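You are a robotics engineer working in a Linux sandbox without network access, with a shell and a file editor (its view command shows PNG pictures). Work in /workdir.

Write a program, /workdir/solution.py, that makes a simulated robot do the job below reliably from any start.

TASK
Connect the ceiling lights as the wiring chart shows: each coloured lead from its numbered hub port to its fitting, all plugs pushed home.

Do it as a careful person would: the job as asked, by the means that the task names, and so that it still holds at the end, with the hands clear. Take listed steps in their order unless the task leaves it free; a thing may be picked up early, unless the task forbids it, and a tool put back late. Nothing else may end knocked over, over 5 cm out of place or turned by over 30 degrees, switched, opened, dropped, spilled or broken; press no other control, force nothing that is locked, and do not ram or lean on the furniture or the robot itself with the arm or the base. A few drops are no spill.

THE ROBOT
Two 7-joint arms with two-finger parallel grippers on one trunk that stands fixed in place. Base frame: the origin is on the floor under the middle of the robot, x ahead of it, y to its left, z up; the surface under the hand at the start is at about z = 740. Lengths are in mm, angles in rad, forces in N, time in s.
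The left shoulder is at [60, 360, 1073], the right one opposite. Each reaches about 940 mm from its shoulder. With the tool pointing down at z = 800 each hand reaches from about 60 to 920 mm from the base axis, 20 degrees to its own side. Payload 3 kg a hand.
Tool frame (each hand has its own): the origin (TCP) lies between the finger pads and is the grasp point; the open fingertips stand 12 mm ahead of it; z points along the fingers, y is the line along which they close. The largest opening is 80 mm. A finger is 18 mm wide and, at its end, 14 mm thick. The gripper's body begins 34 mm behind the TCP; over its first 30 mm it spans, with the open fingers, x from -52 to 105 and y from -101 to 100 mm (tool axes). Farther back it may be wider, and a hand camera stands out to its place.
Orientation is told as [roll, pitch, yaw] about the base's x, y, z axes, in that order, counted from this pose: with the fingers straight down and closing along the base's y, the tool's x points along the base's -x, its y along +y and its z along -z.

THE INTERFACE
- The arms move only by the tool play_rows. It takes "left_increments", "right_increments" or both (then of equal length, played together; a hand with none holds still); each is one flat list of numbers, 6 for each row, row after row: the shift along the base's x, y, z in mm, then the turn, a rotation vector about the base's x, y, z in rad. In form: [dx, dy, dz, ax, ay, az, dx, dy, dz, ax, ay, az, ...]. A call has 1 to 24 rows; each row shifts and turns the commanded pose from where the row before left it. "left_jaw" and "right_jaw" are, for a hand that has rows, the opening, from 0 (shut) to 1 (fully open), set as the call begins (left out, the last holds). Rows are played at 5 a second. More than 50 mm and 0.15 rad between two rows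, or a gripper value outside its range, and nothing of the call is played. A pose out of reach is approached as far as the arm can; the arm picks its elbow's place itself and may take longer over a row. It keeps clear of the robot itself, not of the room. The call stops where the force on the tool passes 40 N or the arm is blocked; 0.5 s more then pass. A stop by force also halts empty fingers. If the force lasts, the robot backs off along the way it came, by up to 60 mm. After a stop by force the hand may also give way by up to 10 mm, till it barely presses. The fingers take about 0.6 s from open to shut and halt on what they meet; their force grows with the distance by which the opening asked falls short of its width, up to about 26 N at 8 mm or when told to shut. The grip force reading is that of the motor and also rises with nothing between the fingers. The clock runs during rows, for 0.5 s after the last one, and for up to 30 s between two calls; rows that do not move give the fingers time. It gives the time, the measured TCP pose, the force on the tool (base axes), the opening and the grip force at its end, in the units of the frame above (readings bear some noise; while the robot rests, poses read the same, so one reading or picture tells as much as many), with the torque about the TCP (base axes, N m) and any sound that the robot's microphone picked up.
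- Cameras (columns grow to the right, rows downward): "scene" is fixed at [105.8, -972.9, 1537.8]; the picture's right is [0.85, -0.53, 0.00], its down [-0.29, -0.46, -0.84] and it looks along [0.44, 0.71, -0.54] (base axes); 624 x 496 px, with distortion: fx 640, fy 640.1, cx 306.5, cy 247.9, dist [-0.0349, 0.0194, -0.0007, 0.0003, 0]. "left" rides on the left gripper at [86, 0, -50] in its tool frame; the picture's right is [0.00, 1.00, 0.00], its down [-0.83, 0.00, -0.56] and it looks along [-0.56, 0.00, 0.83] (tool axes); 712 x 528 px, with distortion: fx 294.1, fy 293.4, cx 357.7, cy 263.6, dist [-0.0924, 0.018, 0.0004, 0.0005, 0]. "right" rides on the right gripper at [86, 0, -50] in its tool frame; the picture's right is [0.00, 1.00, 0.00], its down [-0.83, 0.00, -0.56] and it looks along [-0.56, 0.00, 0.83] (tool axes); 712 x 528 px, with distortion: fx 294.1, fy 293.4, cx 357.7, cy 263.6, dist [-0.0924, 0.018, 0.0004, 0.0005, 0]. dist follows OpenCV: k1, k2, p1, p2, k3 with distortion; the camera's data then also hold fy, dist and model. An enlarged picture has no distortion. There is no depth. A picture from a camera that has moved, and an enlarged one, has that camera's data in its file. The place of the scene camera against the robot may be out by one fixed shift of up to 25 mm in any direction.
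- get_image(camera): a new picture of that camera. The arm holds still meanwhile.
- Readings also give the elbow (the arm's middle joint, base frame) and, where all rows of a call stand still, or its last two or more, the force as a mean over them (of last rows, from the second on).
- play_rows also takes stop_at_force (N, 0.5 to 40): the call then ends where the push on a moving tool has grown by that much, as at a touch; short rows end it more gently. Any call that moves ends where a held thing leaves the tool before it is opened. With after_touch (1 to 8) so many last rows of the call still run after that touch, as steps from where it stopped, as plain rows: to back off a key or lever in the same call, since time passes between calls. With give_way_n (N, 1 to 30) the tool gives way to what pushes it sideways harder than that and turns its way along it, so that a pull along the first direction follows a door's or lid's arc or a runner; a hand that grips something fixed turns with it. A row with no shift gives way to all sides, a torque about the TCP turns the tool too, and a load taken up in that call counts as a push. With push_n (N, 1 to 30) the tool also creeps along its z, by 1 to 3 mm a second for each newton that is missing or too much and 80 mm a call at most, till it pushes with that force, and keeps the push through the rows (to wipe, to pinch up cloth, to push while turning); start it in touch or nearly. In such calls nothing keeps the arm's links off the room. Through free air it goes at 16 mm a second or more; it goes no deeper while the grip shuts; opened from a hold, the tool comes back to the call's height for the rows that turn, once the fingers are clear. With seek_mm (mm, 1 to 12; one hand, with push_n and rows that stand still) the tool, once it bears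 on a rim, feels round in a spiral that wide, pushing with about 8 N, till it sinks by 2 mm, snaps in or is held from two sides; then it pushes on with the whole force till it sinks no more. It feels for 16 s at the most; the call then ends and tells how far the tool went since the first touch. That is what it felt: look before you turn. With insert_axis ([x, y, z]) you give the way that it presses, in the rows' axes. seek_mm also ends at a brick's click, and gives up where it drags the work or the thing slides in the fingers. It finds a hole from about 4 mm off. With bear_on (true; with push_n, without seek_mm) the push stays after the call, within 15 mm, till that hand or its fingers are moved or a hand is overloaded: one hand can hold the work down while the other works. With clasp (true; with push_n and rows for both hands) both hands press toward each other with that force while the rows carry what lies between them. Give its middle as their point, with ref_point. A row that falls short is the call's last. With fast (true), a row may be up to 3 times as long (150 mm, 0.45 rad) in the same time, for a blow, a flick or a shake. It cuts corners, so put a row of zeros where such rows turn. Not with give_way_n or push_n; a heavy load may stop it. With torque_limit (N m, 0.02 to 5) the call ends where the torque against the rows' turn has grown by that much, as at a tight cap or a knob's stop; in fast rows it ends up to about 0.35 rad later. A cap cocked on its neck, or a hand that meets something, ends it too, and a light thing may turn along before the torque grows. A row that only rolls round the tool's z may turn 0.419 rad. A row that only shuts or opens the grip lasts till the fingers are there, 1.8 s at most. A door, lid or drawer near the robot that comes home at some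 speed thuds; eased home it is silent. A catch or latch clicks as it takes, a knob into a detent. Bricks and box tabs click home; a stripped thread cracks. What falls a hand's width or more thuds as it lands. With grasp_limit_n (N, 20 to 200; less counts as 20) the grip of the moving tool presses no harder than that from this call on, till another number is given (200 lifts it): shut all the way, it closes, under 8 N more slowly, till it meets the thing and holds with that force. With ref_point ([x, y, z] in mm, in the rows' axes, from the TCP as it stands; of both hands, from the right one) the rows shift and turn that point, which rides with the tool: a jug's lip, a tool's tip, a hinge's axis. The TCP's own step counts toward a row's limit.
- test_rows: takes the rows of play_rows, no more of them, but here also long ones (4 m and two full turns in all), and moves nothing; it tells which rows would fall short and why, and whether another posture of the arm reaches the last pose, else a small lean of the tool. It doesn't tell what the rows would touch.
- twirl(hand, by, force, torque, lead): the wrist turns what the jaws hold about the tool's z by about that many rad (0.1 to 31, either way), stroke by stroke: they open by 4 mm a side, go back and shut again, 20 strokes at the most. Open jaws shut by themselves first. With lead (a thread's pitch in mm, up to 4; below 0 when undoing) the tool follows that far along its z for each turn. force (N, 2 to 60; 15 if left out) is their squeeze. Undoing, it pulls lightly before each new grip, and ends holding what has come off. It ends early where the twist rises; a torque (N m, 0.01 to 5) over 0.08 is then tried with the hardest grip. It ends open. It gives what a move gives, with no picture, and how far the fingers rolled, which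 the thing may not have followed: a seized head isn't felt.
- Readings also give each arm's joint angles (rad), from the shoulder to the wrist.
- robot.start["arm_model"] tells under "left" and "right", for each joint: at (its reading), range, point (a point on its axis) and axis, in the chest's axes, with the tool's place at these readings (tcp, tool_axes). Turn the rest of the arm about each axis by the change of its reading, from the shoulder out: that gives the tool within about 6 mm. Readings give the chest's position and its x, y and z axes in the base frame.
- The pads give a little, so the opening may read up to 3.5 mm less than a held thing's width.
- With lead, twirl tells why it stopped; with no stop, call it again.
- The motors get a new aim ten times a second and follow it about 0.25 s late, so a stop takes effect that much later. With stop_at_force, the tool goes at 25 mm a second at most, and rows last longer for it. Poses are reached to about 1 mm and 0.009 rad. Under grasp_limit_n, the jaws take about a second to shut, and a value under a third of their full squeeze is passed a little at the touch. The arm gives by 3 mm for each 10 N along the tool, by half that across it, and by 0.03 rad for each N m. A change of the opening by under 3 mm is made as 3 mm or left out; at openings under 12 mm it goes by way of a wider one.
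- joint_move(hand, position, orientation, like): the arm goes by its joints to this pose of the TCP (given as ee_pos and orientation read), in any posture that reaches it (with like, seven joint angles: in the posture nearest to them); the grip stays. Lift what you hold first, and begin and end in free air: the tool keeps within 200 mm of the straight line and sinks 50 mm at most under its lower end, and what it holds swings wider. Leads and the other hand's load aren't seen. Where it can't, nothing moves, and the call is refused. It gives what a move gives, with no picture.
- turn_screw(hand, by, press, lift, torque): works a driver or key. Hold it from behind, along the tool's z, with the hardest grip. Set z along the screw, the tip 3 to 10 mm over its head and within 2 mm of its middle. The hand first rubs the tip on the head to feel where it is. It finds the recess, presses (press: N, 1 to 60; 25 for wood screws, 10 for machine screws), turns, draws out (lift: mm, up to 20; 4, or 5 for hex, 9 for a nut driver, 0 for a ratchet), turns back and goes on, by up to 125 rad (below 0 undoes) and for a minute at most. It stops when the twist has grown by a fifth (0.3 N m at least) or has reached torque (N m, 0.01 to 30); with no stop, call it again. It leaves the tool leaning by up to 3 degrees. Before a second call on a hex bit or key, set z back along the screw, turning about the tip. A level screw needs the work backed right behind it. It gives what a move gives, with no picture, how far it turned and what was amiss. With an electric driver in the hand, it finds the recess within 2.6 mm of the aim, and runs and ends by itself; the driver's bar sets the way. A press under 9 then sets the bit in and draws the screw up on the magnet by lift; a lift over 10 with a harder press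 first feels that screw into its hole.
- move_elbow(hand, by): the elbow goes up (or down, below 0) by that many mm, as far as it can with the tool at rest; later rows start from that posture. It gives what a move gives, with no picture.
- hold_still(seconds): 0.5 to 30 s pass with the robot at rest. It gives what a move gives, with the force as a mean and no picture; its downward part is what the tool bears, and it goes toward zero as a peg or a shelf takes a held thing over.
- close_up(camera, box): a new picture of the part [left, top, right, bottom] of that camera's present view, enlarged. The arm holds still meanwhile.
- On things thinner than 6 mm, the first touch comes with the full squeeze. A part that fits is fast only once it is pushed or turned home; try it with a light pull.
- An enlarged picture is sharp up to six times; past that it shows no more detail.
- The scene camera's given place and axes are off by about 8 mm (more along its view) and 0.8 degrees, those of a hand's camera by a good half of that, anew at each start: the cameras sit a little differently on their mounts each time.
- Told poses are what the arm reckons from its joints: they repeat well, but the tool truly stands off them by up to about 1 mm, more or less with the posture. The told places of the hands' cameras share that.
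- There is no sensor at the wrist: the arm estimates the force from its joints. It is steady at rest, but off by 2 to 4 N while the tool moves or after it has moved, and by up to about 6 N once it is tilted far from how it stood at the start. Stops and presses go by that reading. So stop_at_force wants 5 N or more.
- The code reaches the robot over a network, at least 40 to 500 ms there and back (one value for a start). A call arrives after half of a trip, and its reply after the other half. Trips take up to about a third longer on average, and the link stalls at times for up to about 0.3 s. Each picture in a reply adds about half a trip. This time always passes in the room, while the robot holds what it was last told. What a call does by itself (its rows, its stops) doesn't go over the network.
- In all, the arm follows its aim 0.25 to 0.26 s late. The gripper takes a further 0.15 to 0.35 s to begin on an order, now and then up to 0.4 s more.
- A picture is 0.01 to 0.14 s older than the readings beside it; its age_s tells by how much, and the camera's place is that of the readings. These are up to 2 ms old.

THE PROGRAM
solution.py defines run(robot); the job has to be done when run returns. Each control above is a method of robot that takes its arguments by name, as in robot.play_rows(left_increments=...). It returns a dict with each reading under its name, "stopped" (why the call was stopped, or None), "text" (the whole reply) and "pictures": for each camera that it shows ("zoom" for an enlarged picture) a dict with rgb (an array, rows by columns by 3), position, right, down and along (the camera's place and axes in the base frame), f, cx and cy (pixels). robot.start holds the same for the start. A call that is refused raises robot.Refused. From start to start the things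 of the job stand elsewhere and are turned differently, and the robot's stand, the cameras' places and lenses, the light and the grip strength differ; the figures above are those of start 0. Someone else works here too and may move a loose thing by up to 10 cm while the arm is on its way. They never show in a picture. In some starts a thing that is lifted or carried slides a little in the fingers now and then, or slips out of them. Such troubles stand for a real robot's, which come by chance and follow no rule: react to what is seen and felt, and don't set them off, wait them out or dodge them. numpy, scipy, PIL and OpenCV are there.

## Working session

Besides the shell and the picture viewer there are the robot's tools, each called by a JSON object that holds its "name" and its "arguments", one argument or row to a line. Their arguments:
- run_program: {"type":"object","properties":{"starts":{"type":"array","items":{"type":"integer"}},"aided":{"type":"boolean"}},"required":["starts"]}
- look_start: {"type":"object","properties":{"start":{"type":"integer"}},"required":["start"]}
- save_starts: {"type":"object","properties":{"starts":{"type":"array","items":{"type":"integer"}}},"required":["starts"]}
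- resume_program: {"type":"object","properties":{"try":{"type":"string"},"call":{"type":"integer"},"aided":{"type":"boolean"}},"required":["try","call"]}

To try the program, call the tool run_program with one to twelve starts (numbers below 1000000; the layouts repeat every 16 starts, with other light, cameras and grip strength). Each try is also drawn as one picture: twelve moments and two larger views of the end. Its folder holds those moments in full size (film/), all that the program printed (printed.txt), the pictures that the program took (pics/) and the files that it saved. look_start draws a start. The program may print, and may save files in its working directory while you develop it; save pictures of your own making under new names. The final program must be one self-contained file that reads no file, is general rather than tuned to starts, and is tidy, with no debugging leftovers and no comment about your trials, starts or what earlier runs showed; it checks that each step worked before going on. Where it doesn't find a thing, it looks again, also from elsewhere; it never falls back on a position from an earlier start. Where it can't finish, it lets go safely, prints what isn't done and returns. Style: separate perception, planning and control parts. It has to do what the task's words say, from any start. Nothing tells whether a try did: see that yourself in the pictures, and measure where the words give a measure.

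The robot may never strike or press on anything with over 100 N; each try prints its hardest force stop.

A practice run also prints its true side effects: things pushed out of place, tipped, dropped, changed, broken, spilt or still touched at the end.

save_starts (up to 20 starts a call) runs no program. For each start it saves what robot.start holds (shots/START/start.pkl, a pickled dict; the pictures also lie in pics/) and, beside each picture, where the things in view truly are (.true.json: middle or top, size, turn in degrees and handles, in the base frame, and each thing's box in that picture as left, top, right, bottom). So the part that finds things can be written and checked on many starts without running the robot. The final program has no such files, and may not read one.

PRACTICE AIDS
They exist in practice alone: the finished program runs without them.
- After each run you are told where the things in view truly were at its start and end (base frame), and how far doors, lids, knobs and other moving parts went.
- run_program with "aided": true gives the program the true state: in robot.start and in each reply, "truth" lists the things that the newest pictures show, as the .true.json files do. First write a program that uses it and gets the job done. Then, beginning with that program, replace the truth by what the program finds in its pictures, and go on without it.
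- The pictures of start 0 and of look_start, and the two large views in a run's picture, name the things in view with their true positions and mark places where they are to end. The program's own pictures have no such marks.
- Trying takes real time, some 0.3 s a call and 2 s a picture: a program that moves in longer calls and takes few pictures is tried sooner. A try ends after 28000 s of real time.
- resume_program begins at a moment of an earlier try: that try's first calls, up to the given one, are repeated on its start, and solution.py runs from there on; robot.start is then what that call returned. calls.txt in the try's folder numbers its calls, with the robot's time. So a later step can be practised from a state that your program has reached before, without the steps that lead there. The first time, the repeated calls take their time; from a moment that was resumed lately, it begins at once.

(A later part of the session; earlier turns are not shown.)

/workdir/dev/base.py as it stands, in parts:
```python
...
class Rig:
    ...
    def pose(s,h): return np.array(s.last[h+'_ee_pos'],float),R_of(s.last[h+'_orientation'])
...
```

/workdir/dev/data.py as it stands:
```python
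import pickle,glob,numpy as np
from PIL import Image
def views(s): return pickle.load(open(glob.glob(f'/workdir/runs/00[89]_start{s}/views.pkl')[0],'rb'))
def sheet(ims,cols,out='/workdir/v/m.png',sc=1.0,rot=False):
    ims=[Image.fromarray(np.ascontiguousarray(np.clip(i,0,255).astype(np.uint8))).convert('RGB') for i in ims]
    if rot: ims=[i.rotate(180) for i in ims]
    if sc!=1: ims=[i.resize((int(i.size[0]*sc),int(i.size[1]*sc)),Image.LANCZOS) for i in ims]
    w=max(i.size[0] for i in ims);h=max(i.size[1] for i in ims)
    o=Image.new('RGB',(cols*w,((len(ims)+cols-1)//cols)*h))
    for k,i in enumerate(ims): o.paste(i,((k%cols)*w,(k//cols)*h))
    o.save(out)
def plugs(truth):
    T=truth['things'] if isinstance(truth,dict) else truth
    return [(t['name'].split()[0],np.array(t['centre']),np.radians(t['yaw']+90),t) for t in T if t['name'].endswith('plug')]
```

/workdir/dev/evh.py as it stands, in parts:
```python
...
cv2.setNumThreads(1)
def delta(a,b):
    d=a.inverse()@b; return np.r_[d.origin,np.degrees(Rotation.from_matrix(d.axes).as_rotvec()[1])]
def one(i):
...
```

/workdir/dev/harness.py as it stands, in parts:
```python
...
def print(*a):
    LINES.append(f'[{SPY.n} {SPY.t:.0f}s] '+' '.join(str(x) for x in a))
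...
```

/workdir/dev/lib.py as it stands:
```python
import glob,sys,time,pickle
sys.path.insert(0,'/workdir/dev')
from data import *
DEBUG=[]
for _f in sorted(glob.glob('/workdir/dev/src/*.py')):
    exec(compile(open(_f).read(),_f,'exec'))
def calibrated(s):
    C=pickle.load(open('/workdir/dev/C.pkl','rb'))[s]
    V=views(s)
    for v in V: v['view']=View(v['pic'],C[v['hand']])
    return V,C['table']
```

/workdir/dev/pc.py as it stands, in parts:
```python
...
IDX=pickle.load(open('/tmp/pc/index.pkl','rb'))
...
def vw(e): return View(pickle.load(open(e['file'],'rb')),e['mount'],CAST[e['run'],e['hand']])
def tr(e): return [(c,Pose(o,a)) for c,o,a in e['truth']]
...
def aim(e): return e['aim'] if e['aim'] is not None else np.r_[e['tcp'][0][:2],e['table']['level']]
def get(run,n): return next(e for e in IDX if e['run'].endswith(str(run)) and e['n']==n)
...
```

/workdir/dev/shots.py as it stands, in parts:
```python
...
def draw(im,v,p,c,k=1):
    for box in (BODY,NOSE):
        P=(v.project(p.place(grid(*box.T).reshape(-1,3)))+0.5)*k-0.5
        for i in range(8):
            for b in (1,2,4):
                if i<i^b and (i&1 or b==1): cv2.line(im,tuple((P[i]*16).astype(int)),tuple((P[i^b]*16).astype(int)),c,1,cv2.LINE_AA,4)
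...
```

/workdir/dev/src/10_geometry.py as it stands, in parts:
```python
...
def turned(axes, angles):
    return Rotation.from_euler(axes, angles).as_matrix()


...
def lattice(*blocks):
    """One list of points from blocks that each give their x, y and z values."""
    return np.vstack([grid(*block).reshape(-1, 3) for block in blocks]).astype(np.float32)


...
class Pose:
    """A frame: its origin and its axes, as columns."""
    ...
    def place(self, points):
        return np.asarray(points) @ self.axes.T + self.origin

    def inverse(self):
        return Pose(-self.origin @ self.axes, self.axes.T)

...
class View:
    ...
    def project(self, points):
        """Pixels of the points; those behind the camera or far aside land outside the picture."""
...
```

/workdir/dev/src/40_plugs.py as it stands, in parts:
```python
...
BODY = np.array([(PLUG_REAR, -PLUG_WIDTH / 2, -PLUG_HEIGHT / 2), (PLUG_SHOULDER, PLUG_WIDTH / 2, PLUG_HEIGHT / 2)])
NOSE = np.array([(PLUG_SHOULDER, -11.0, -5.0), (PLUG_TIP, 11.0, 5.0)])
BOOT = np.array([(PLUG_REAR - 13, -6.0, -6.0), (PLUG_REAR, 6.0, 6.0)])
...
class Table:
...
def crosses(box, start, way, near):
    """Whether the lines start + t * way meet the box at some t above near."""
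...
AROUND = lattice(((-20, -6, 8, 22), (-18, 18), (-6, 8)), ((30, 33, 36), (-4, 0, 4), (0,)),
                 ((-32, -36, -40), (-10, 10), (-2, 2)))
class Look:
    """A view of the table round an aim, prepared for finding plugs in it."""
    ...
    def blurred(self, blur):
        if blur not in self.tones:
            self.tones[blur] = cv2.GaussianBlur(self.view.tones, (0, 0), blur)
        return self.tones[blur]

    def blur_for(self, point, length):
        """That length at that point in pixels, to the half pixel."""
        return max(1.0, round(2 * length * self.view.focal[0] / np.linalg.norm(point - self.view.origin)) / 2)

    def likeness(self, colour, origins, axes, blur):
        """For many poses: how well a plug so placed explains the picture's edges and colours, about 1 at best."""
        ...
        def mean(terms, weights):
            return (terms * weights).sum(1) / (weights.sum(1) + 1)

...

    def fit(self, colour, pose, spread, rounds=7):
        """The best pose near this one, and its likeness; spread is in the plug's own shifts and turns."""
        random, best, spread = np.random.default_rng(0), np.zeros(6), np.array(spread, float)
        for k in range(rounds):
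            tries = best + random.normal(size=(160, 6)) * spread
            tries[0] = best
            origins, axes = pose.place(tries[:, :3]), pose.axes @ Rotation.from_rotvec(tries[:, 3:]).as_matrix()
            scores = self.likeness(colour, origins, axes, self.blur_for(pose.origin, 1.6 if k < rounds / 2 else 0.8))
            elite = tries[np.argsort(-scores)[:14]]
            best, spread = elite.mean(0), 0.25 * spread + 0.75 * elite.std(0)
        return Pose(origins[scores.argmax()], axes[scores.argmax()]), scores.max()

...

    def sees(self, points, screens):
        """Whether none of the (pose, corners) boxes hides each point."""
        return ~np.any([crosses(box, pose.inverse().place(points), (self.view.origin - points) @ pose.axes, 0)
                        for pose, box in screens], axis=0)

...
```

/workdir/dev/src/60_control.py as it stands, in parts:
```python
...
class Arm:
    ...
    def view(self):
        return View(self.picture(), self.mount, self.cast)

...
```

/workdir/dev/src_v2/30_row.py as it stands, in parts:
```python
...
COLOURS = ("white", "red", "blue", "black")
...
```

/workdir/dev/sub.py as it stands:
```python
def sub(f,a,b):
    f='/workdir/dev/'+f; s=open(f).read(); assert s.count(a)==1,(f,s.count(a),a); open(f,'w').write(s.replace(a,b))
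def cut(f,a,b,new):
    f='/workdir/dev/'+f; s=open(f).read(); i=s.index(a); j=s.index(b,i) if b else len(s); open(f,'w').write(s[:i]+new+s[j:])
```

```bash
cd /workdir/dev; python - <<'E'
from sub import *
cut('src/40_plugs.py',"    def fit(","    def sees(",'''    def fit(self, colour, pose, spread, rounds=7, start=np.zeros(6), slack=np.inf):
        """The best pose near this one, and its likeness.

        Spread, start and slack are shifts and turns of the plug in its own axes; more than the slack counts as unlikely.
        """
        random, best, spread = np.random.default_rng(0), np.array(start, float), np.array(spread, float)
        for k in range(rounds):
            tries = best + random.normal(size=(160, 6)) * spread
            tries[0] = best
            origins, axes = pose.place(tries[:, :3]), pose.axes @ Rotation.from_rotvec(tries[:, 3:]).as_matrix()
            scores = self.likeness(colour, origins, axes, self.blur_for(pose.origin, 1.6 if k < rounds / 2 else 0.8))
            scores -= PRIOR * np.log1p(((tries / slack) ** 2).sum(1))
            elite = tries[np.argsort(-scores)[:14]]
            best, spread = elite.mean(0), 0.25 * spread + 0.75 * elite.std(0)
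        return Pose(origins[scores.argmax()], axes[scores.argmax()]), scores.max()

    def refit(self, colour, pose):
        return self.fit(colour, pose, (2.5, 2.5, 0, 0, 0, 0.12))

    def held(self, colour, pose):
        """The pose of a plug in the fingers, which may have slid or tipped away from that one."""
        fits = [self.fit(colour, pose, (2.5, 0.6, 2.5, 0, 0.1, 0), 12, (0, 0, rise - 13 * pitch, 0, pitch, 0),
                         (2, 1.5, 2, 1, 0.07, 1)) for pitch in (0, -0.3, 0.3) for rise in (0, -5, 6)]
        return max(fits, key=lambda item: item[1])[0]

''')
sub('src/40_plugs.py',"SURE = ","PRIOR = 0.01\nSURE = ")
sub('evh.py',"def delta(","lib.PRIOR=float(os.environ.get('P',.01))\ndef delta(")
E
for p in 0 0.01 0.02; do echo P $p; P=$p OMP_NUM_THREADS=1 python evh.py; done
```

```text
P 0
35.37221360206604
018_start17 203 red slip [ 0. -2. -0.  0.] tip err [[-0.4, -1.2, 1.8], [-0.4, -1.1, 1.8], [-0.4, -1.1, 1.7], [-0.4, -0.6, 1.3]]
018_start17 302 white slip [ 1. -1. -0.  0.] tip err [[0.3, -2.0, 2.1], [0.3, -1.6, 2.1], [0.3, -1.7, 2.2], [0.3, -1.4, 2.0]]
018_start17 370 black slip [-0. -0. -1.  0.] tip err [[-1.2, -0.8, 0.7], [-1.4, -1.3, 1.0], [-1.1, -0.7, 0.5], [-1.7, -7.8, 14.0]]
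018_start25 352 black slip [ 1. -0. -0. -0.] tip err [[-0.1, 0.6, 1.0], [-0.2, 0.1, 1.3], [-0.2, 0.2, 1.2], [-2.0, -11.6, 21.7]]
018_start25 378 black slip [-2. -0. -3.  6.] tip err [[-0.1, 6.8, -6.6], [-1.1, -7.6, 20.5], [0.5, 3.8, -2.0], [-0.3, -5.7, 14.2]]
018_start26 472 black slip [ 1.  0. -1.  0.] tip err [[-1.1, -0.2, 1.6], [-1.2, -0.4, 1.8], [-1.2, -0.4, 1.9], [-1.5, -4.9, 9.5]]
white 8 mean [-0.15  0.49 -1.14  2.12] sd [0.59 1.03 0.97 1.53] worst [1.99 3.73 1.59 3.53 1.75 3.73 1.75 3.82]
red 8 mean [-0.08  0.13 -0.52  1.25] sd [0.39 1.24 0.92 1.52] worst [1.71 2.92 1.35 2.58 2.13 2.77 1.75 2.68]
blue 6 mean [ 0.17  0.5  -0.38  0.68] sd [0.37 0.54 0.85 1.33] worst [1.53 2.1  1.59 1.93 1.71 2.03 1.65 1.96]
black 9 mean [-0.58  0.46  0.02  0.65] sd [0.66 0.57 2.56 2.67] worst [ 6.75  6.63  7.62 20.49  3.83  2.85 11.56 21.68]
P 0.01
34.4623908996582
018_start17 203 red slip [ 0. -2. -0.  0.] tip err [[-0.2, -0.1, 0.6], [-0.5, -1.4, 2.2], [-0.3, -0.6, 1.3], [-0.5, -1.1, 1.6]]
018_start17 302 white slip [ 1. -1. -0.  0.] tip err [[0.3, -1.2, 1.4], [0.2, -2.2, 2.7], [0.4, -1.2, 1.6], [0.2, -1.8, 2.4]]
018_start17 370 black slip [-0. -0. -1.  0.] tip err [[-1.0, 0.1, 0.0], [-1.7, -7.8, 14.2], [-1.4, 4.1, -5.9], [-1.7, -7.8, 14.0]]
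018_start25 225 red slip [-0.  0. -1. -0.] tip err [[0.3, 1.4, -0.8], [0.0, -0.0, 0.5], [-0.1, 5.6, -6.1], [0.2, 0.8, -0.1]]
018_start25 352 black slip [ 1. -0. -0. -0.] tip err [[-0.1, 0.4, 1.0], [-1.9, -11.3, 21.5], [-0.2, 0.7, 0.7], [-2.0, -11.6, 21.7]]
018_start25 378 black slip [-2. -0. -3.  6.] tip err [[-0.0, 6.7, -6.5], [-0.2, -5.7, 15.9], [-0.1, 6.6, -6.5], [-0.4, -5.8, 14.3]]
018_start26 453 black slip [ 0. -1. -0. -2.] tip err [[-0.9, -0.9, 2.4], [-1.4, -2.3, 3.9], [-1.9, -2.1, 2.6], [-1.9, -7.1, 11.0]]
018_start26 472 black slip [ 1.  0. -1.  0.] tip err [[-1.1, 0.1, 1.4], [-1.3, -0.7, 2.1], [-1.0, 0.4, 1.0], [-1.6, -5.1, 9.7]]
white 8 mean [-0.08  0.49 -0.48  1.27] sd [0.53 1.01 0.59 0.4 ] worst [1.2  1.77 2.35 4.64 1.18 2.97 2.27 4.41]
red 8 mean [0.12 0.15 0.44 0.37] sd [0.37 1.22 0.67 1.18] worst [1.39 2.08 1.93 3.17 5.56 6.05 1.97 3.11]
blue 6 mean [ 0.18  0.53 -0.21  0.67] sd [0.44 0.4  0.69 0.59] worst [1.34 1.56 1.86 2.3  1.17 2.09 1.77 2.17]
black 9 mean [-0.45  0.48  0.26  0.55] sd [0.47 0.55 2.4  2.59] worst [ 6.73  6.54 11.29 21.47  6.6   6.54 11.56 21.68]
P 0.02
34.910133361816406
018_start17 203 red slip [ 0. -2. -0.  0.] tip err [[-0.2, 0.1, 0.4], [-0.6, -1.8, 2.9], [-0.2, -0.3, 0.8], [-0.5, -1.4, 1.9]]
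018_start17 302 white slip [ 1. -1. -0.  0.] tip err [[0.2, -1.0, 1.2], [0.0, -4.0, 6.0], [0.7, 0.2, 0.5], [0.1, -2.2, 2.8]]
018_start17 321 white slip [ 4. -1. -1. -0.] tip err [[0.0, -0.8, 1.5], [0.1, -3.0, 5.0], [0.4, 0.5, -0.1], [0.1, -2.4, 3.9]]
018_start17 370 black slip [-0. -0. -1.  0.] tip err [[-0.9, 0.4, -0.2], [-1.6, -7.7, 14.0], [-1.4, 4.5, -6.2], [-1.8, -8.1, 14.5]]
018_start23 296 black slip [ 1. -0. -0.  0.] tip err [[0.3, -1.1, 1.6], [0.1, -2.5, 3.6], [0.9, -0.1, 0.9], [0.1, -2.5, 3.5]]
018_start23 316 black slip [ 2.  0. -0. -0.] tip err [[-0.2, -1.2, 1.6], [-0.4, -2.2, 3.1], [-0.1, -1.0, 1.6], [-0.8, -10.3, 15.7]]
018_start25 225 red slip [-0.  0. -1. -0.] tip err [[0.3, 1.4, -0.7], [0.1, 0.3, 0.3], [0.3, 6.9, -6.8], [-0.2, -0.8, 0.9]]
018_start25 304 white slip [ 1. -1. -1.  1.] tip err [[-0.1, 0.7, 0.2], [-0.5, -2.5, 5.3], [-0.1, 0.6, 0.9], [-0.6, -2.3, 4.4]]
018_start25 323 white slip [ 1. -1. -1. -0.] tip err [[-0.8, 0.4, 1.2], [-1.4, -2.8, 5.3], [-1.0, -0.3, 2.0], [-1.5, -3.0, 5.3]]
018_start25 352 black slip [ 1. -0. -0. -0.] tip err [[-0.1, 0.5, 0.7], [-1.4, -10.5, 18.6], [-0.1, 1.1, 0.3], [-2.1, -11.7, 21.8]]
018_start25 371 black slip [-1. -0. -1. -3.] tip err [[0.2, 0.0, 2.1], [0.0, -4.3, 7.9], [-0.2, 0.6, 0.9], [-0.3, -0.1, 1.1]]
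018_start25 378 black slip [-2. -0. -3.  6.] tip err [[0.2, 7.0, -6.5], [-0.0, -4.9, 14.1], [-0.1, 6.6, -6.6], [-0.5, -6.2, 14.8]]
018_start26 404 white slip [ 1.  0. -0.  1.] tip err [[0.6, -0.3, 0.9], [0.4, -2.6, 4.5], [0.9, 0.4, 0.5], [0.2, -2.7, 4.4]]
018_start26 423 white slip [ 0. -0. -0.  0.] tip err [[0.5, -0.4, 0.8], [0.1, -2.7, 4.0], [0.6, -0.2, 1.2], [0.0, -2.8, 3.8]]
018_start26 453 black slip [ 0. -1. -0. -2.] tip err [[-0.8, -0.7, 2.0], [-1.3, -2.2, 3.9], [-0.9, 5.5, -6.0], [-1.9, -7.1, 10.9]]
018_start26 472 black slip [ 1.  0. -1.  0.] tip err [[-1.0, 0.3, 1.1], [-1.5, -2.1, 4.7], [-0.7, 1.6, -0.5], [-1.6, -5.8, 11.0]]
white 8 mean [-0.1   0.49 -0.37  1.14] sd [0.54 1.01 0.86 0.65] worst [2.09 2.59 4.   5.98 1.45 2.03 3.01 5.28]
red 8 mean [0.14 0.14 0.61 0.03] sd [0.37 1.21 0.62 1.22] worst [1.44 2.35 2.31 3.58 6.86 6.78 2.37 3.42]
blue 6 mean [ 0.19  0.45 -0.12  0.52] sd [0.47 0.43 0.54 0.42] worst [1.02 1.16 2.02 2.77 1.39 2.38 2.11 2.28]
black 9 mean [-0.35  0.48  0.39  0.51] sd [0.5  0.54 2.44 2.57] worst [ 6.95  6.48 10.48 18.64  6.64  6.62 11.73 21.82]
```

```bash
cd /workdir/dev; cat > evh2.py <<'E'
from pc import *
import multiprocessing as mp, lib
from evh import delta
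cv2.setNumThreads(1)
E0=lib.EDGES; TOP=E0[:,np.maximum(E0[2][:,2],E0[3][:,2])>0]
bf=Look.blur_for
def one(a):
    i,top,k,P=a; lib.PRIOR=P; lib.EDGES=TOP if top else E0; Look.blur_for=lambda s,p,l: bf(s,p,l if l>1 else k)
    e=IDX[i]; L=Look(vw(e),Table(**e['table']),aim(e)); p=Pose(*e['prior']); c=e['colour']
    t=min((q for k,q in tr(e) if k==c),key=lambda q:np.linalg.norm(q.origin-p.origin))
    out=[]
    for off in ((0,0,0),(5,-3,.25),(-5,6,-.35),(7,-10,.45)):
        q=p if not any(off) else t@Pose(np.array([off[0],0,off[1]],float),turned('y',off[2]))
        f=L.held(c,q); tip=t.inverse().place(f.place((26.5,0,0)))-(26.5,0,0); out.append(np.r_[tip,delta(t,f)[3]])
    return i,c,np.array(out)
ids=[i for i,e in enumerate(IDX) if e['kind']=='held' and e['run'][:3]>='018']
for cfg in eval(sys.argv[1]):
    with mp.Pool(2) as P: R=P.map(one,[(i,*cfg) for i in ids],2)
    print(cfg)
    for c in COLOURS:
        o=np.array([r[2] for r in R if r[1]==c]).reshape(-1,4); print('  ',c,'mean',o.mean(0),'sd',o.std(0),'worst',abs(o).max(0),'bad',(abs(o[:,2])>3).sum())
E
OMP_NUM_THREADS=1 python evh2.py "[(1,.8,0),(1,.4,0),(0,.4,0),(1,.4,.005)]"
```

```text
(1, 0.8, 0)
   white mean [ 1.13  0.33  2.08 -0.34] sd [0.71 0.97 1.17 1.26] worst [2.15 2.56 5.47 3.88] bad 5
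   red mean [ 1.09  0.12  2.73 -1.45] sd [0.73 1.16 1.48 1.29] worst [2.19 2.58 6.04 4.63] bad 10
   blue mean [ 1.13  0.63  2.17 -1.31] sd [0.44 0.44 1.01 1.15] worst [2.09 1.4  5.19 5.02] bad 4
   black mean [0.06 0.56 0.09 1.8 ] sd [0.92 0.57 2.55 3.84] worst [ 2.    1.39 11.5  21.62] bad 6
(1, 0.4, 0)
   white mean [1.15 0.35 2.02 0.05] sd [0.65 0.98 0.81 0.94] worst [2.21 2.57 4.06 2.01] bad 4
   red mean [ 0.5   0.06  1.83 -0.89] sd [0.57 1.15 1.59 1.28] worst [1.72 2.49 5.02 3.5 ] bad 8
   blue mean [ 0.91  0.59  2.1  -1.35] sd [0.38 0.45 1.12 0.93] worst [1.73 1.41 3.97 3.4 ] bad 6
   black mean [-0.24  0.54 -0.41  1.59] sd [0.75 0.57 1.59 2.27] worst [ 1.76  1.53  7.34 12.79] bad 2
(0, 0.4, 0)
   white mean [-0.12  0.36 -0.71  1.98] sd [0.53 0.94 0.68 1.27] worst [1.14 2.47 1.71 3.58] bad 0
   red mean [-0.04  0.09  0.54 -0.1 ] sd [0.43 1.18 0.96 1.32] worst [1.05 2.49 4.2  4.85] bad 1
   blue mean [ 0.13  0.55 -0.02  0.34] sd [0.42 0.47 0.6  0.79] worst [0.94 1.33 1.11 1.66] bad 0
   black mean [-0.73  0.54 -1.44  2.74] sd [0.73 0.56 2.78 4.57] worst [ 2.02  1.46  9.6  17.05] bad 7
(1, 0.4, 0.005)
   white mean [1.07 0.35 1.7  0.35] sd [0.65 0.97 1.07 1.18] worst [1.97 2.53 4.3  3.04] bad 4
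   red mean [ 0.56  0.07  1.7  -0.64] sd [0.49 1.15 1.55 1.54] worst [1.48 2.45 4.11 4.09] bad 9
   blue mean [ 0.84  0.57  1.86 -1.16] sd [0.4  0.45 1.06 0.96] worst [1.8  1.4  4.11 3.45] bad 3
   black mean [-0.24  0.54 -0.47  1.78] sd [0.76 0.58 1.85 2.78] worst [ 1.56  1.54  7.3  12.83] bad 3
```

```bash
cd /workdir/dev; cat > t.py <<'E'
from pc import *
from data import sheet
import lib; lib.PRIOR=0
ims=[]
for run,n,off in (('8_start25',378,0),('8_start25',352,1),('8_start17',370,1)):
    e=get(run,n); v=vw(e); L=Look(v,Table(**e['table']),aim(e)); p=Pose(*e['prior']); c=e['colour']
    t=min((q for k,q in tr(e) if k==c),key=lambda q:np.linalg.norm(q.origin-p.origin))
    f=L.held(c,t@Pose(np.array([7,0,-10.]),turned('y',.45)) if off else p); k=2; x,y=(v.project(t.origin)*k).astype(int)
    g=(255*(v.rgb/255.)**.6).astype(np.uint8)
    for im,q in((g,None),(g,t),(g,f),(np.repeat(L.masks[c][...,None]*255,3,2).astype(np.uint8),None)):
        im=cv2.resize(im,None,fx=k,fy=k,interpolation=cv2.INTER_CUBIC)
        if q:
            draw(im,v,q,(0,255,0),k)
            for P,col in((lib.INSIDE,(255,255,0)),(lib.AROUND,(255,0,255))):
                for u in v.project(q.place(P))*k: cv2.circle(im,tuple(u.astype(int)),2,col,-1)
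            print(n,L.likeness(c,q.origin[None],q.axes[None],L.blur_for(q.origin,.8)))
        ims.append(im[max(0,y-200):y+250,x-190:x+190])
sheet(ims,4)
E
python t.py
```

```text
378 [0.77]
378 [0.81]
352 [0.75]
352 [0.81]
370 [0.79]
370 [0.84]
```

View /workdir/v/m.png

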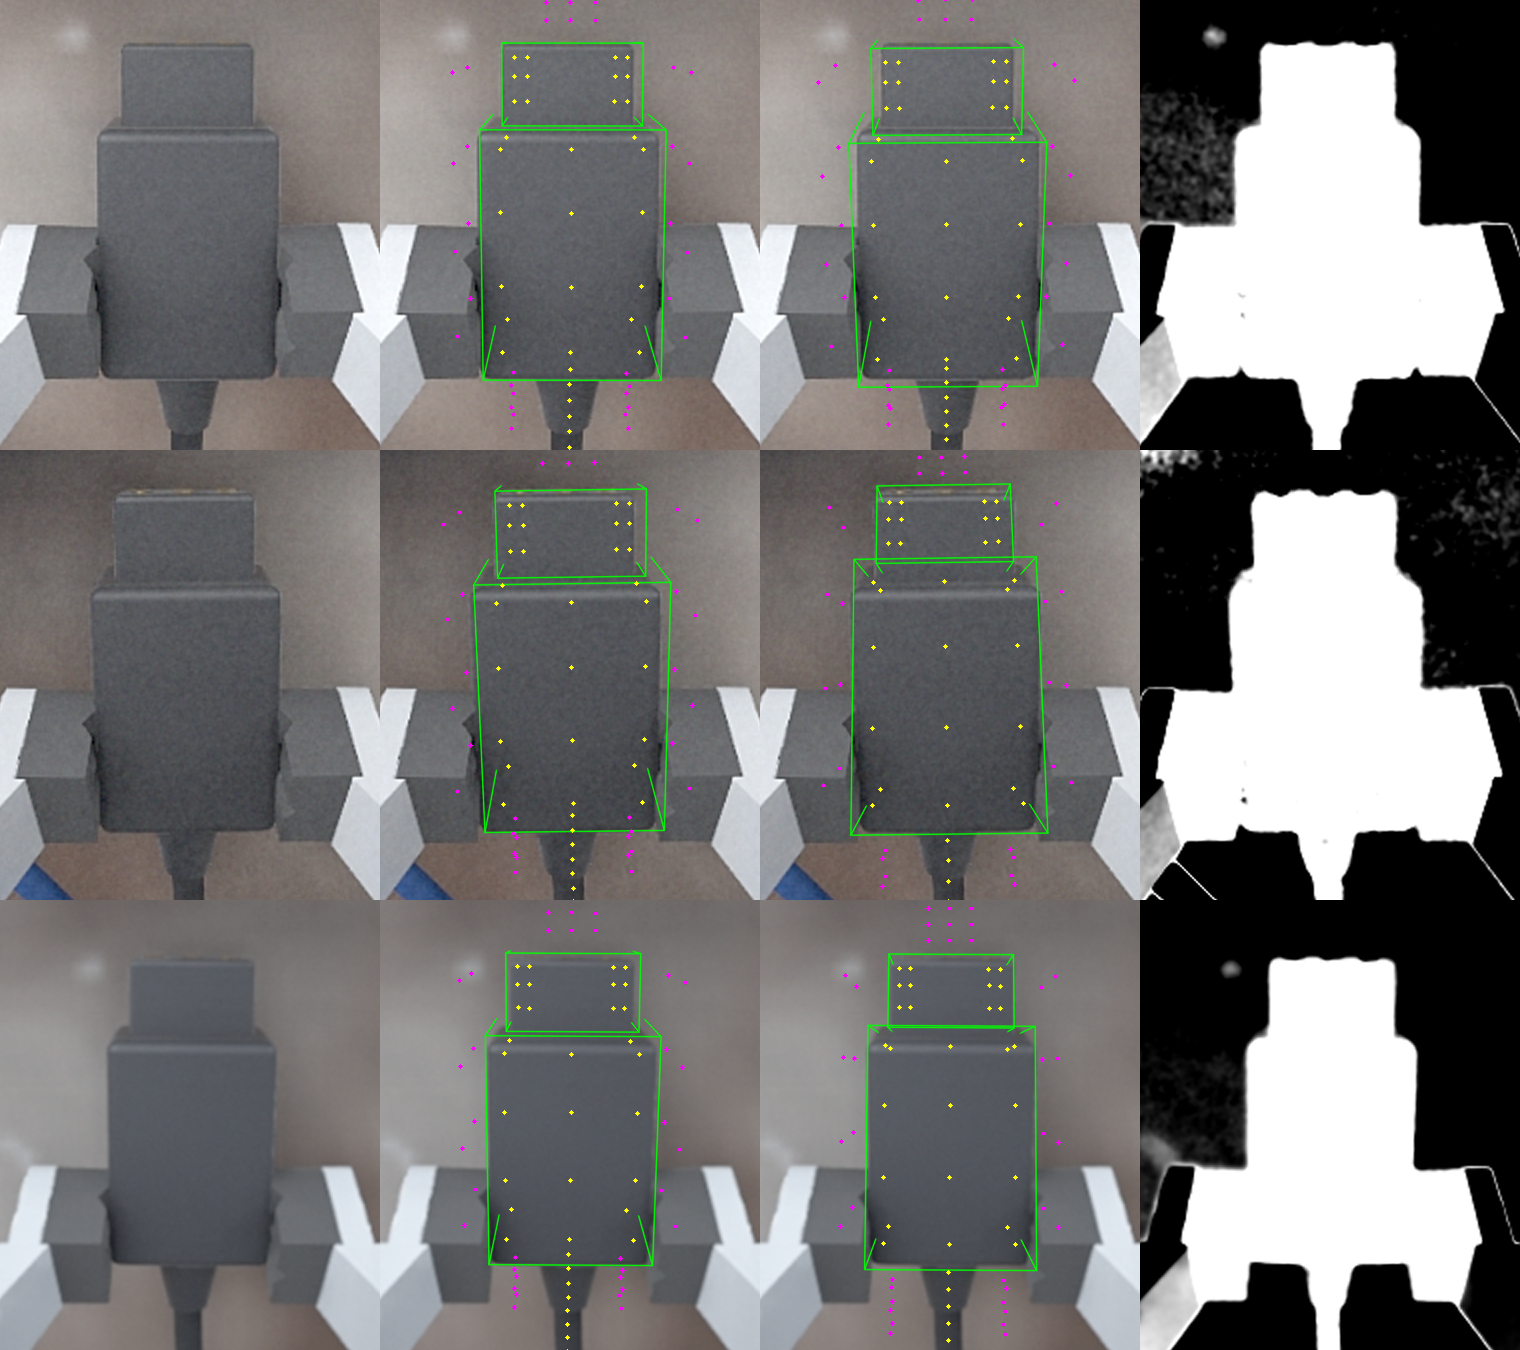

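```bash
cd /workdir/dev; cat > evh3.py <<'E'
from pc import *
import multiprocessing as mp, lib
from evh import delta
cv2.setNumThreads(1)
def mk(rb,rn,gap=3):
    edges=[]
    for (box,r),axis,ends in itertools.product(((BODY,rb),(NOSE,rn)),range(3),itertools.product((0,1),repeat=2)):
        others=[k for k in range(3) if k!=axis]; normals=np.eye(3)[others]*(2*np.array(ends)-1)[:,None]
        if box is NOSE and normals[0,0]<0: continue
        corner=np.zeros(3); corner[others]=box[ends,others]; low,high=box[0,axis]+2,box[1,axis]-2
        for place in np.linspace(low,high,2+int((high-low)/gap)):
            edges.append([corner+place*np.eye(3)[axis]-r*normals.sum(0),np.eye(3)[axis],*normals,np.full(3,r)])
    return np.array(edges,np.float32).transpose(1,0,2)
class L2(Look):
    def likeness(self,colour,origins,axes,blur):
        eye=np.einsum("ni,nij->nj",self.view.origin-origins,axes)[:,None].astype(np.float32)
        pixels=lambda points:self.view.project(points@axes.transpose(0,2,1)+origins[:,None]).astype(np.float32)
        values=lambda image,w:cv2.remap(image,w[...,0],w[...,1],cv2.INTER_LINEAR)
        mean=lambda t,w:(t*w).sum(1)/(w.sum(1)+1)
        points,ways,n1,n2,r=self.E
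        out=np.cross(ways,eye-points); out/=np.linalg.norm(out,axis=2,keepdims=True)*np.sign((out*(n1+n2)).sum(2,keepdims=True))+1e-9
        seen=((out*n1).sum(2)>=0)&((out*n2).sum(2)>=0)
        P=points+r*out
        for core in (BODY-[(-1.2,),(1.2,)],NOSE-[(-1.2,),(1.2,)],BOOT): seen&=~crosses(core,P,eye-P,-99)
        here=pixels(P); aside=pixels(P+out)-here; aside/=np.linalg.norm(aside,axis=2,keepdims=True)+1e-6
        step=np.linalg.norm(values(self.blurred(blur),here+aside*blur)-values(self.blurred(blur),here-aside*blur),axis=2)
        m=self.masks[colour]; d=max(2*blur,4)
        fill=values(m,here-aside*d)-values(m,here+aside*d)
        if self.pads: seen&=values(self.free,here)>.5
        return mean(step/(step+self.sat)+self.w*fill,seen)
def one(a):
    i,rb,rn,k,P,w,sat,pads=a; lib.PRIOR=P; L2.E=mk(rb,rn); L2.w=w; L2.sat=sat; L2.pads=pads; L2.blur_for=lambda s,p,l: Look.blur_for(s,p,l if l>1 else k)
    e=IDX[i]; v=vw(e); L=L2(v,Table(**e['table']),aim(e)); p=Pose(*e['prior']); c=e['colour']
    L.free=np.ones(v.rgb.shape[:2],np.float32)
    cv2.fillConvexPoly(L.free,cv2.convexHull(v.project(Pose(*e['tcp']).place(lattice(((-10,10),(-20,20),(-10,13))))).astype(np.int32)),0)
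    t=min((q for k,q in tr(e) if k==c),key=lambda q:np.linalg.norm(q.origin-p.origin))
    out=[]
    for off in ((0,0,0),(5,-3,.25),(-5,6,-.35),(7,-10,.45)):
        q=p if not any(off) else t@Pose(np.array([off[0],0,off[1]],float),turned('y',off[2]))
        f=L.held(c,q); tip=t.inverse().place(f.place((26.5,0,0)))-(26.5,0,0); out.append(np.r_[tip,delta(t,f)[3]])
    return i,c,np.array(out)
ids=[i for i,e in enumerate(IDX) if e['kind']=='held' and e['run'][:3]>='018']
for cfg in eval(sys.argv[1]):
    with mp.Pool(2) as P: R=P.map(one,[(i,*cfg) for i in ids],2)
    print(cfg)
    for c in COLOURS:
        o=np.array([r[2] for r in R if r[1]==c]).reshape(-1,4); print('  ',c,'mean',o.mean(0),'sd',o.std(0),'worst',abs(o).max(0),'bad',(abs(o[:,2])>3).sum())
E
time OMP_NUM_THREADS=1 python evh3.py "[(2,1,.5,0,.3,.25,0),(2,1,.5,0,.3,.25,1)]"
```

```text
(2, 1, 0.5, 0, 0.3, 0.25, 0)
   white mean [-0.83  0.3  -0.85  1.02] sd [0.62 0.89 1.79 2.71] worst [2.5  2.46 6.27 7.61] bad 6
   red mean [-0.56  0.06 -0.32  0.62] sd [0.38 1.16 1.3  1.93] worst [1.09 2.52 4.3  6.65] bad 1
   blue mean [-0.37  0.54 -1.03  1.27] sd [0.41 0.4  1.22 2.2 ] worst [1.22 1.21 3.02 4.3 ] bad 2
   black mean [-1.11  0.49 -2.02  3.05] sd [0.89 0.54 3.25 4.63] worst [ 3.61  1.36 12.36 19.72] bad 20
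(2, 1, 0.5, 0, 0.3, 0.25, 1)
   white mean [-0.8   0.36 -0.83  1.46] sd [0.77 0.87 2.6  4.94] worst [ 3.21  2.24  9.72 21.02] bad 5
   red mean [-0.64  0.08 -1.03  1.84] sd [0.39 1.21 1.55 3.18] worst [1.06 2.5  4.71 9.45] bad 6
   blue mean [-0.38  0.5  -1.67  1.98] sd [0.38 0.4  1.07 2.42] worst [1.15 1.17 4.59 5.24] bad 4
   black mean [-1.39  0.43 -1.25 -0.68] sd [0.86 0.51 3.08 6.92] worst [ 3.83  1.17  9.2  20.71] bad 12
real	1m53.115s
user	3m36.118s
sys	0m0.585s
```

```bash
cd /workdir/dev; cat > evh4.py <<'E'
from pc import *
import multiprocessing as mp, lib
from evh import delta
cv2.setNumThreads(1)
E0=lib.EDGES
class L2(Look):
    def likeness(self,colour,origins,axes,blur):
        o=self.o
        eye=np.einsum("ni,nij->nj",self.view.origin-origins,axes)[:,None].astype(np.float32)
        pixels=lambda points:self.view.project(points@axes.transpose(0,2,1)+origins[:,None]).astype(np.float32)
        values=lambda image,w:cv2.remap(image,w[...,0],w[...,1],cv2.INTER_LINEAR)
        mean=lambda t,w:(t*w).sum(1)/(w.sum(1)+1)
        points,ways,*normals=E0
        seen=np.maximum(*(((eye-points)*n).sum(2) for n in normals))>0
        for core in (BODY-[(-1.2,),(1.2,)],NOSE-[(-1.2,),(1.2,)],BOOT): seen&=~crosses(core,points,eye-points,0)
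        here=pixels(points); aside=(pixels(points+ways)-here)[...,::-1]*np.float32((1,-1)); aside*=blur/(np.linalg.norm(aside,axis=2,keepdims=True)+1e-6)
        if o['grad']:
            step=values(self.energy(blur),here)
        else:
            B=self.blurred(blur); a,b=values(B,here+aside),values(B,here-aside); step=np.linalg.norm(a-b,axis=2)
            if o['ridge']: step=np.maximum(step,o['ridge']*(2*values(B,here)-values(B,here+2*aside)-values(B,here-2*aside)).mean(2))
        m=self.masks[colour]; A=lib.AROUND[lib.AROUND[:,0]>o['ax']]
        fill=values(m,pixels(lib.SHELL)).mean(1)-.7*values(m,pixels(A)).mean(1)
        s=step/(step+o['sat'])
        return .7*(mean(s,seen) if o['base'] is None else ((s-o['base'])*seen).sum(1)/45)+.5*fill
D=dict(k=.4,P=0,sat=.25,ridge=0,base=None,ax=5,grad=0)
def one(a):
    i,o=a; o={**D,**o}; lib.PRIOR=o['P']; L2.o=o; L2.blur_for=lambda s,p,l: Look.blur_for(s,p,l if l>1 else o['k'])
    e=IDX[i]; v=vw(e); L=L2(v,Table(**e['table']),aim(e)); p=Pose(*e['prior']); c=e['colour']
    t=min((q for k,q in tr(e) if k==c),key=lambda q:np.linalg.norm(q.origin-p.origin))
    out=[]
    for off in ((0,0,0),(-5,6,-.35),(7,-10,.45)):
        q=p if not any(off) else t@Pose(np.array([off[0],0,off[1]],float),turned('y',off[2]))
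        f=L.held(c,q); tip=t.inverse().place(f.place((26.5,0,0)))-(26.5,0,0); out.append(np.r_[tip,delta(t,f)[3]])
    return i,c,np.array(out)
cols=sys.argv[2].split(',')
ids=[i for i,e in enumerate(IDX) if e['kind']=='held' and e['run'][:3]>='018' and e['colour'] in cols]
for cfg in eval(sys.argv[1]):
    with mp.Pool(2) as P: R=P.map(one,[(i,cfg) for i in ids],1)
    for c in cols:
        o=np.array([r[2] for r in R if r[1]==c]).reshape(-1,4)[:,[0,2,3]]; print(cfg,c,'mean',o.mean(0),'sd',o.std(0),'worst',abs(o).max(0),'bad',(abs(o[:,1])>3).sum())
E
time OMP_NUM_THREADS=1 python evh4.py "[{},dict(sat=.1),dict(ridge=2),dict(ridge=2,sat=.1),dict(base=.15),dict(base=.15,ridge=2),dict(base=.3,ridge=2,sat=.1),dict(base=.3,sat=.1),dict(base=0,ridge=2)]" black
```

```text
{} black mean [-0.79 -1.04  2.  ] sd [0.61 2.47 4.39] worst [ 1.96  6.81 15.75] bad 5
{'sat': 0.1} black mean [-0.9  -0.69  0.93] sd [0.6  1.85 2.78] worst [ 1.81  4.98 11.28] bad 2
{'ridge': 2} black mean [-0.67  0.74 -0.59] sd [0.68 2.24 3.06] worst [ 1.91  5.46 10.75] bad 4
{'ridge': 2, 'sat': 0.1} black mean [-0.69  0.66 -0.46] sd [0.67 2.15 3.13] worst [ 2.16  5.48 11.12] bad 4
{'base': 0.15} black mean [-0.84 -0.61  0.86] sd [0.63 1.78 1.96] worst [2.06 5.19 6.33] bad 1
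{'base': 0.15, 'ridge': 2} black mean [-0.75  0.63 -0.47] sd [0.67 1.66 1.91] worst [1.87 3.81 3.81] bad 3
{'base': 0.3, 'ridge': 2, 'sat': 0.1} black mean [-0.79  0.51 -0.42] sd [0.69 1.75 1.94] worst [1.9  3.8  4.45] bad 3
{'base': 0.3, 'sat': 0.1} black mean [-0.95 -0.64  0.65] sd [0.65 1.78 2.14] worst [2.27 3.72 5.01] bad 1
{'base': 0, 'ridge': 2} black mean [-0.77  0.47 -0.21] sd [0.68 1.75 2.09] worst [1.88 3.69 4.29] bad 3
real	1m8.137s
user	2m0.790s
sys	0m0.810s
```

```bash
cd /workdir/dev; time OMP_NUM_THREADS=1 python evh4.py "[dict(base=.15),dict(base=.15,ridge=1.2),dict(base=.15,ridge=1.2,P=.006),dict(base=.15,ridge=1.2,k=.6,ax=-99)]" black,white,red,blue
```

```text
{'base': 0.15} black mean [-0.84 -0.61  0.86] sd [0.63 1.78 1.96] worst [2.06 5.19 6.33] bad 1
{'base': 0.15} white mean [-0.14 -0.98  2.41] sd [0.55 0.59 1.06] worst [1.11 2.2  4.  ] bad 0
{'base': 0.15} red mean [-0.23  0.04  0.72] sd [0.47 1.06 0.95] worst [1.22 2.35 2.44] bad 0
{'base': 0.15} blue mean [ 0.1  -0.18  0.73] sd [0.46 0.58 0.56] worst [1.05 1.12 1.65] bad 0
{'base': 0.15, 'ridge': 1.2} black mean [-0.85  0.01 -0.09] sd [0.6  1.73 2.03] worst [1.82 5.05 5.59] bad 2
{'base': 0.15, 'ridge': 1.2} white mean [-0.17 -1.15  2.57] sd [0.58 0.7  1.27] worst [1.23 2.67 5.08] bad 0
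{'base': 0.15, 'ridge': 1.2} red mean [-0.12  0.2   0.55] sd [0.43 0.82 0.81] worst [0.82 1.51 1.97] bad 0
{'base': 0.15, 'ridge': 1.2} blue mean [ 0.06 -0.1   0.59] sd [0.48 0.57 0.46] worst [1.04 1.   1.17] bad 0
{'base': 0.15, 'ridge': 1.2, 'P': 0.006} black mean [-0.85 -0.06  0.05] sd [0.59 1.89 2.2 ] worst [1.74 4.64 5.12] bad 3
{'base': 0.15, 'ridge': 1.2, 'P': 0.006} white mean [-0.15 -0.81  2.1 ] sd [0.54 0.67 1.02] worst [1.13 2.1  4.28] bad 0
{'base': 0.15, 'ridge': 1.2, 'P': 0.006} red mean [-0.1   0.26  0.47] sd [0.38 0.77 0.64] worst [0.75 1.46 1.58] bad 0
{'base': 0.15, 'ridge': 1.2, 'P': 0.006} blue mean [ 0.07 -0.03  0.5 ] sd [0.46 0.6  0.34] worst [0.98 1.1  1.11] bad 0
{'base': 0.15, 'ridge': 1.2, 'k': 0.6, 'ax': -99} black mean [-0.97 -1.48  3.01] sd [0.94 1.95 2.69] worst [2.89 6.13 9.95] bad 5
{'base': 0.15, 'ridge': 1.2, 'k': 0.6, 'ax': -99} white mean [-0.28 -1.74  4.52] sd [0.58 1.   1.64] worst [1.26 3.7  6.75] bad 2
{'base': 0.15, 'ridge': 1.2, 'k': 0.6, 'ax': -99} red mean [-0.43 -0.54  3.32] sd [0.69 2.01 4.09] worst [ 2.24  5.23 11.64] bad 5
{'base': 0.15, 'ridge': 1.2, 'k': 0.6, 'ax': -99} blue mean [ 0.11 -0.34  1.68] sd [0.52 0.9  1.86] worst [1.15 1.62 4.63] bad 0
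real	1m38.088s
user	3m8.294s
sys	0m1.121s
```

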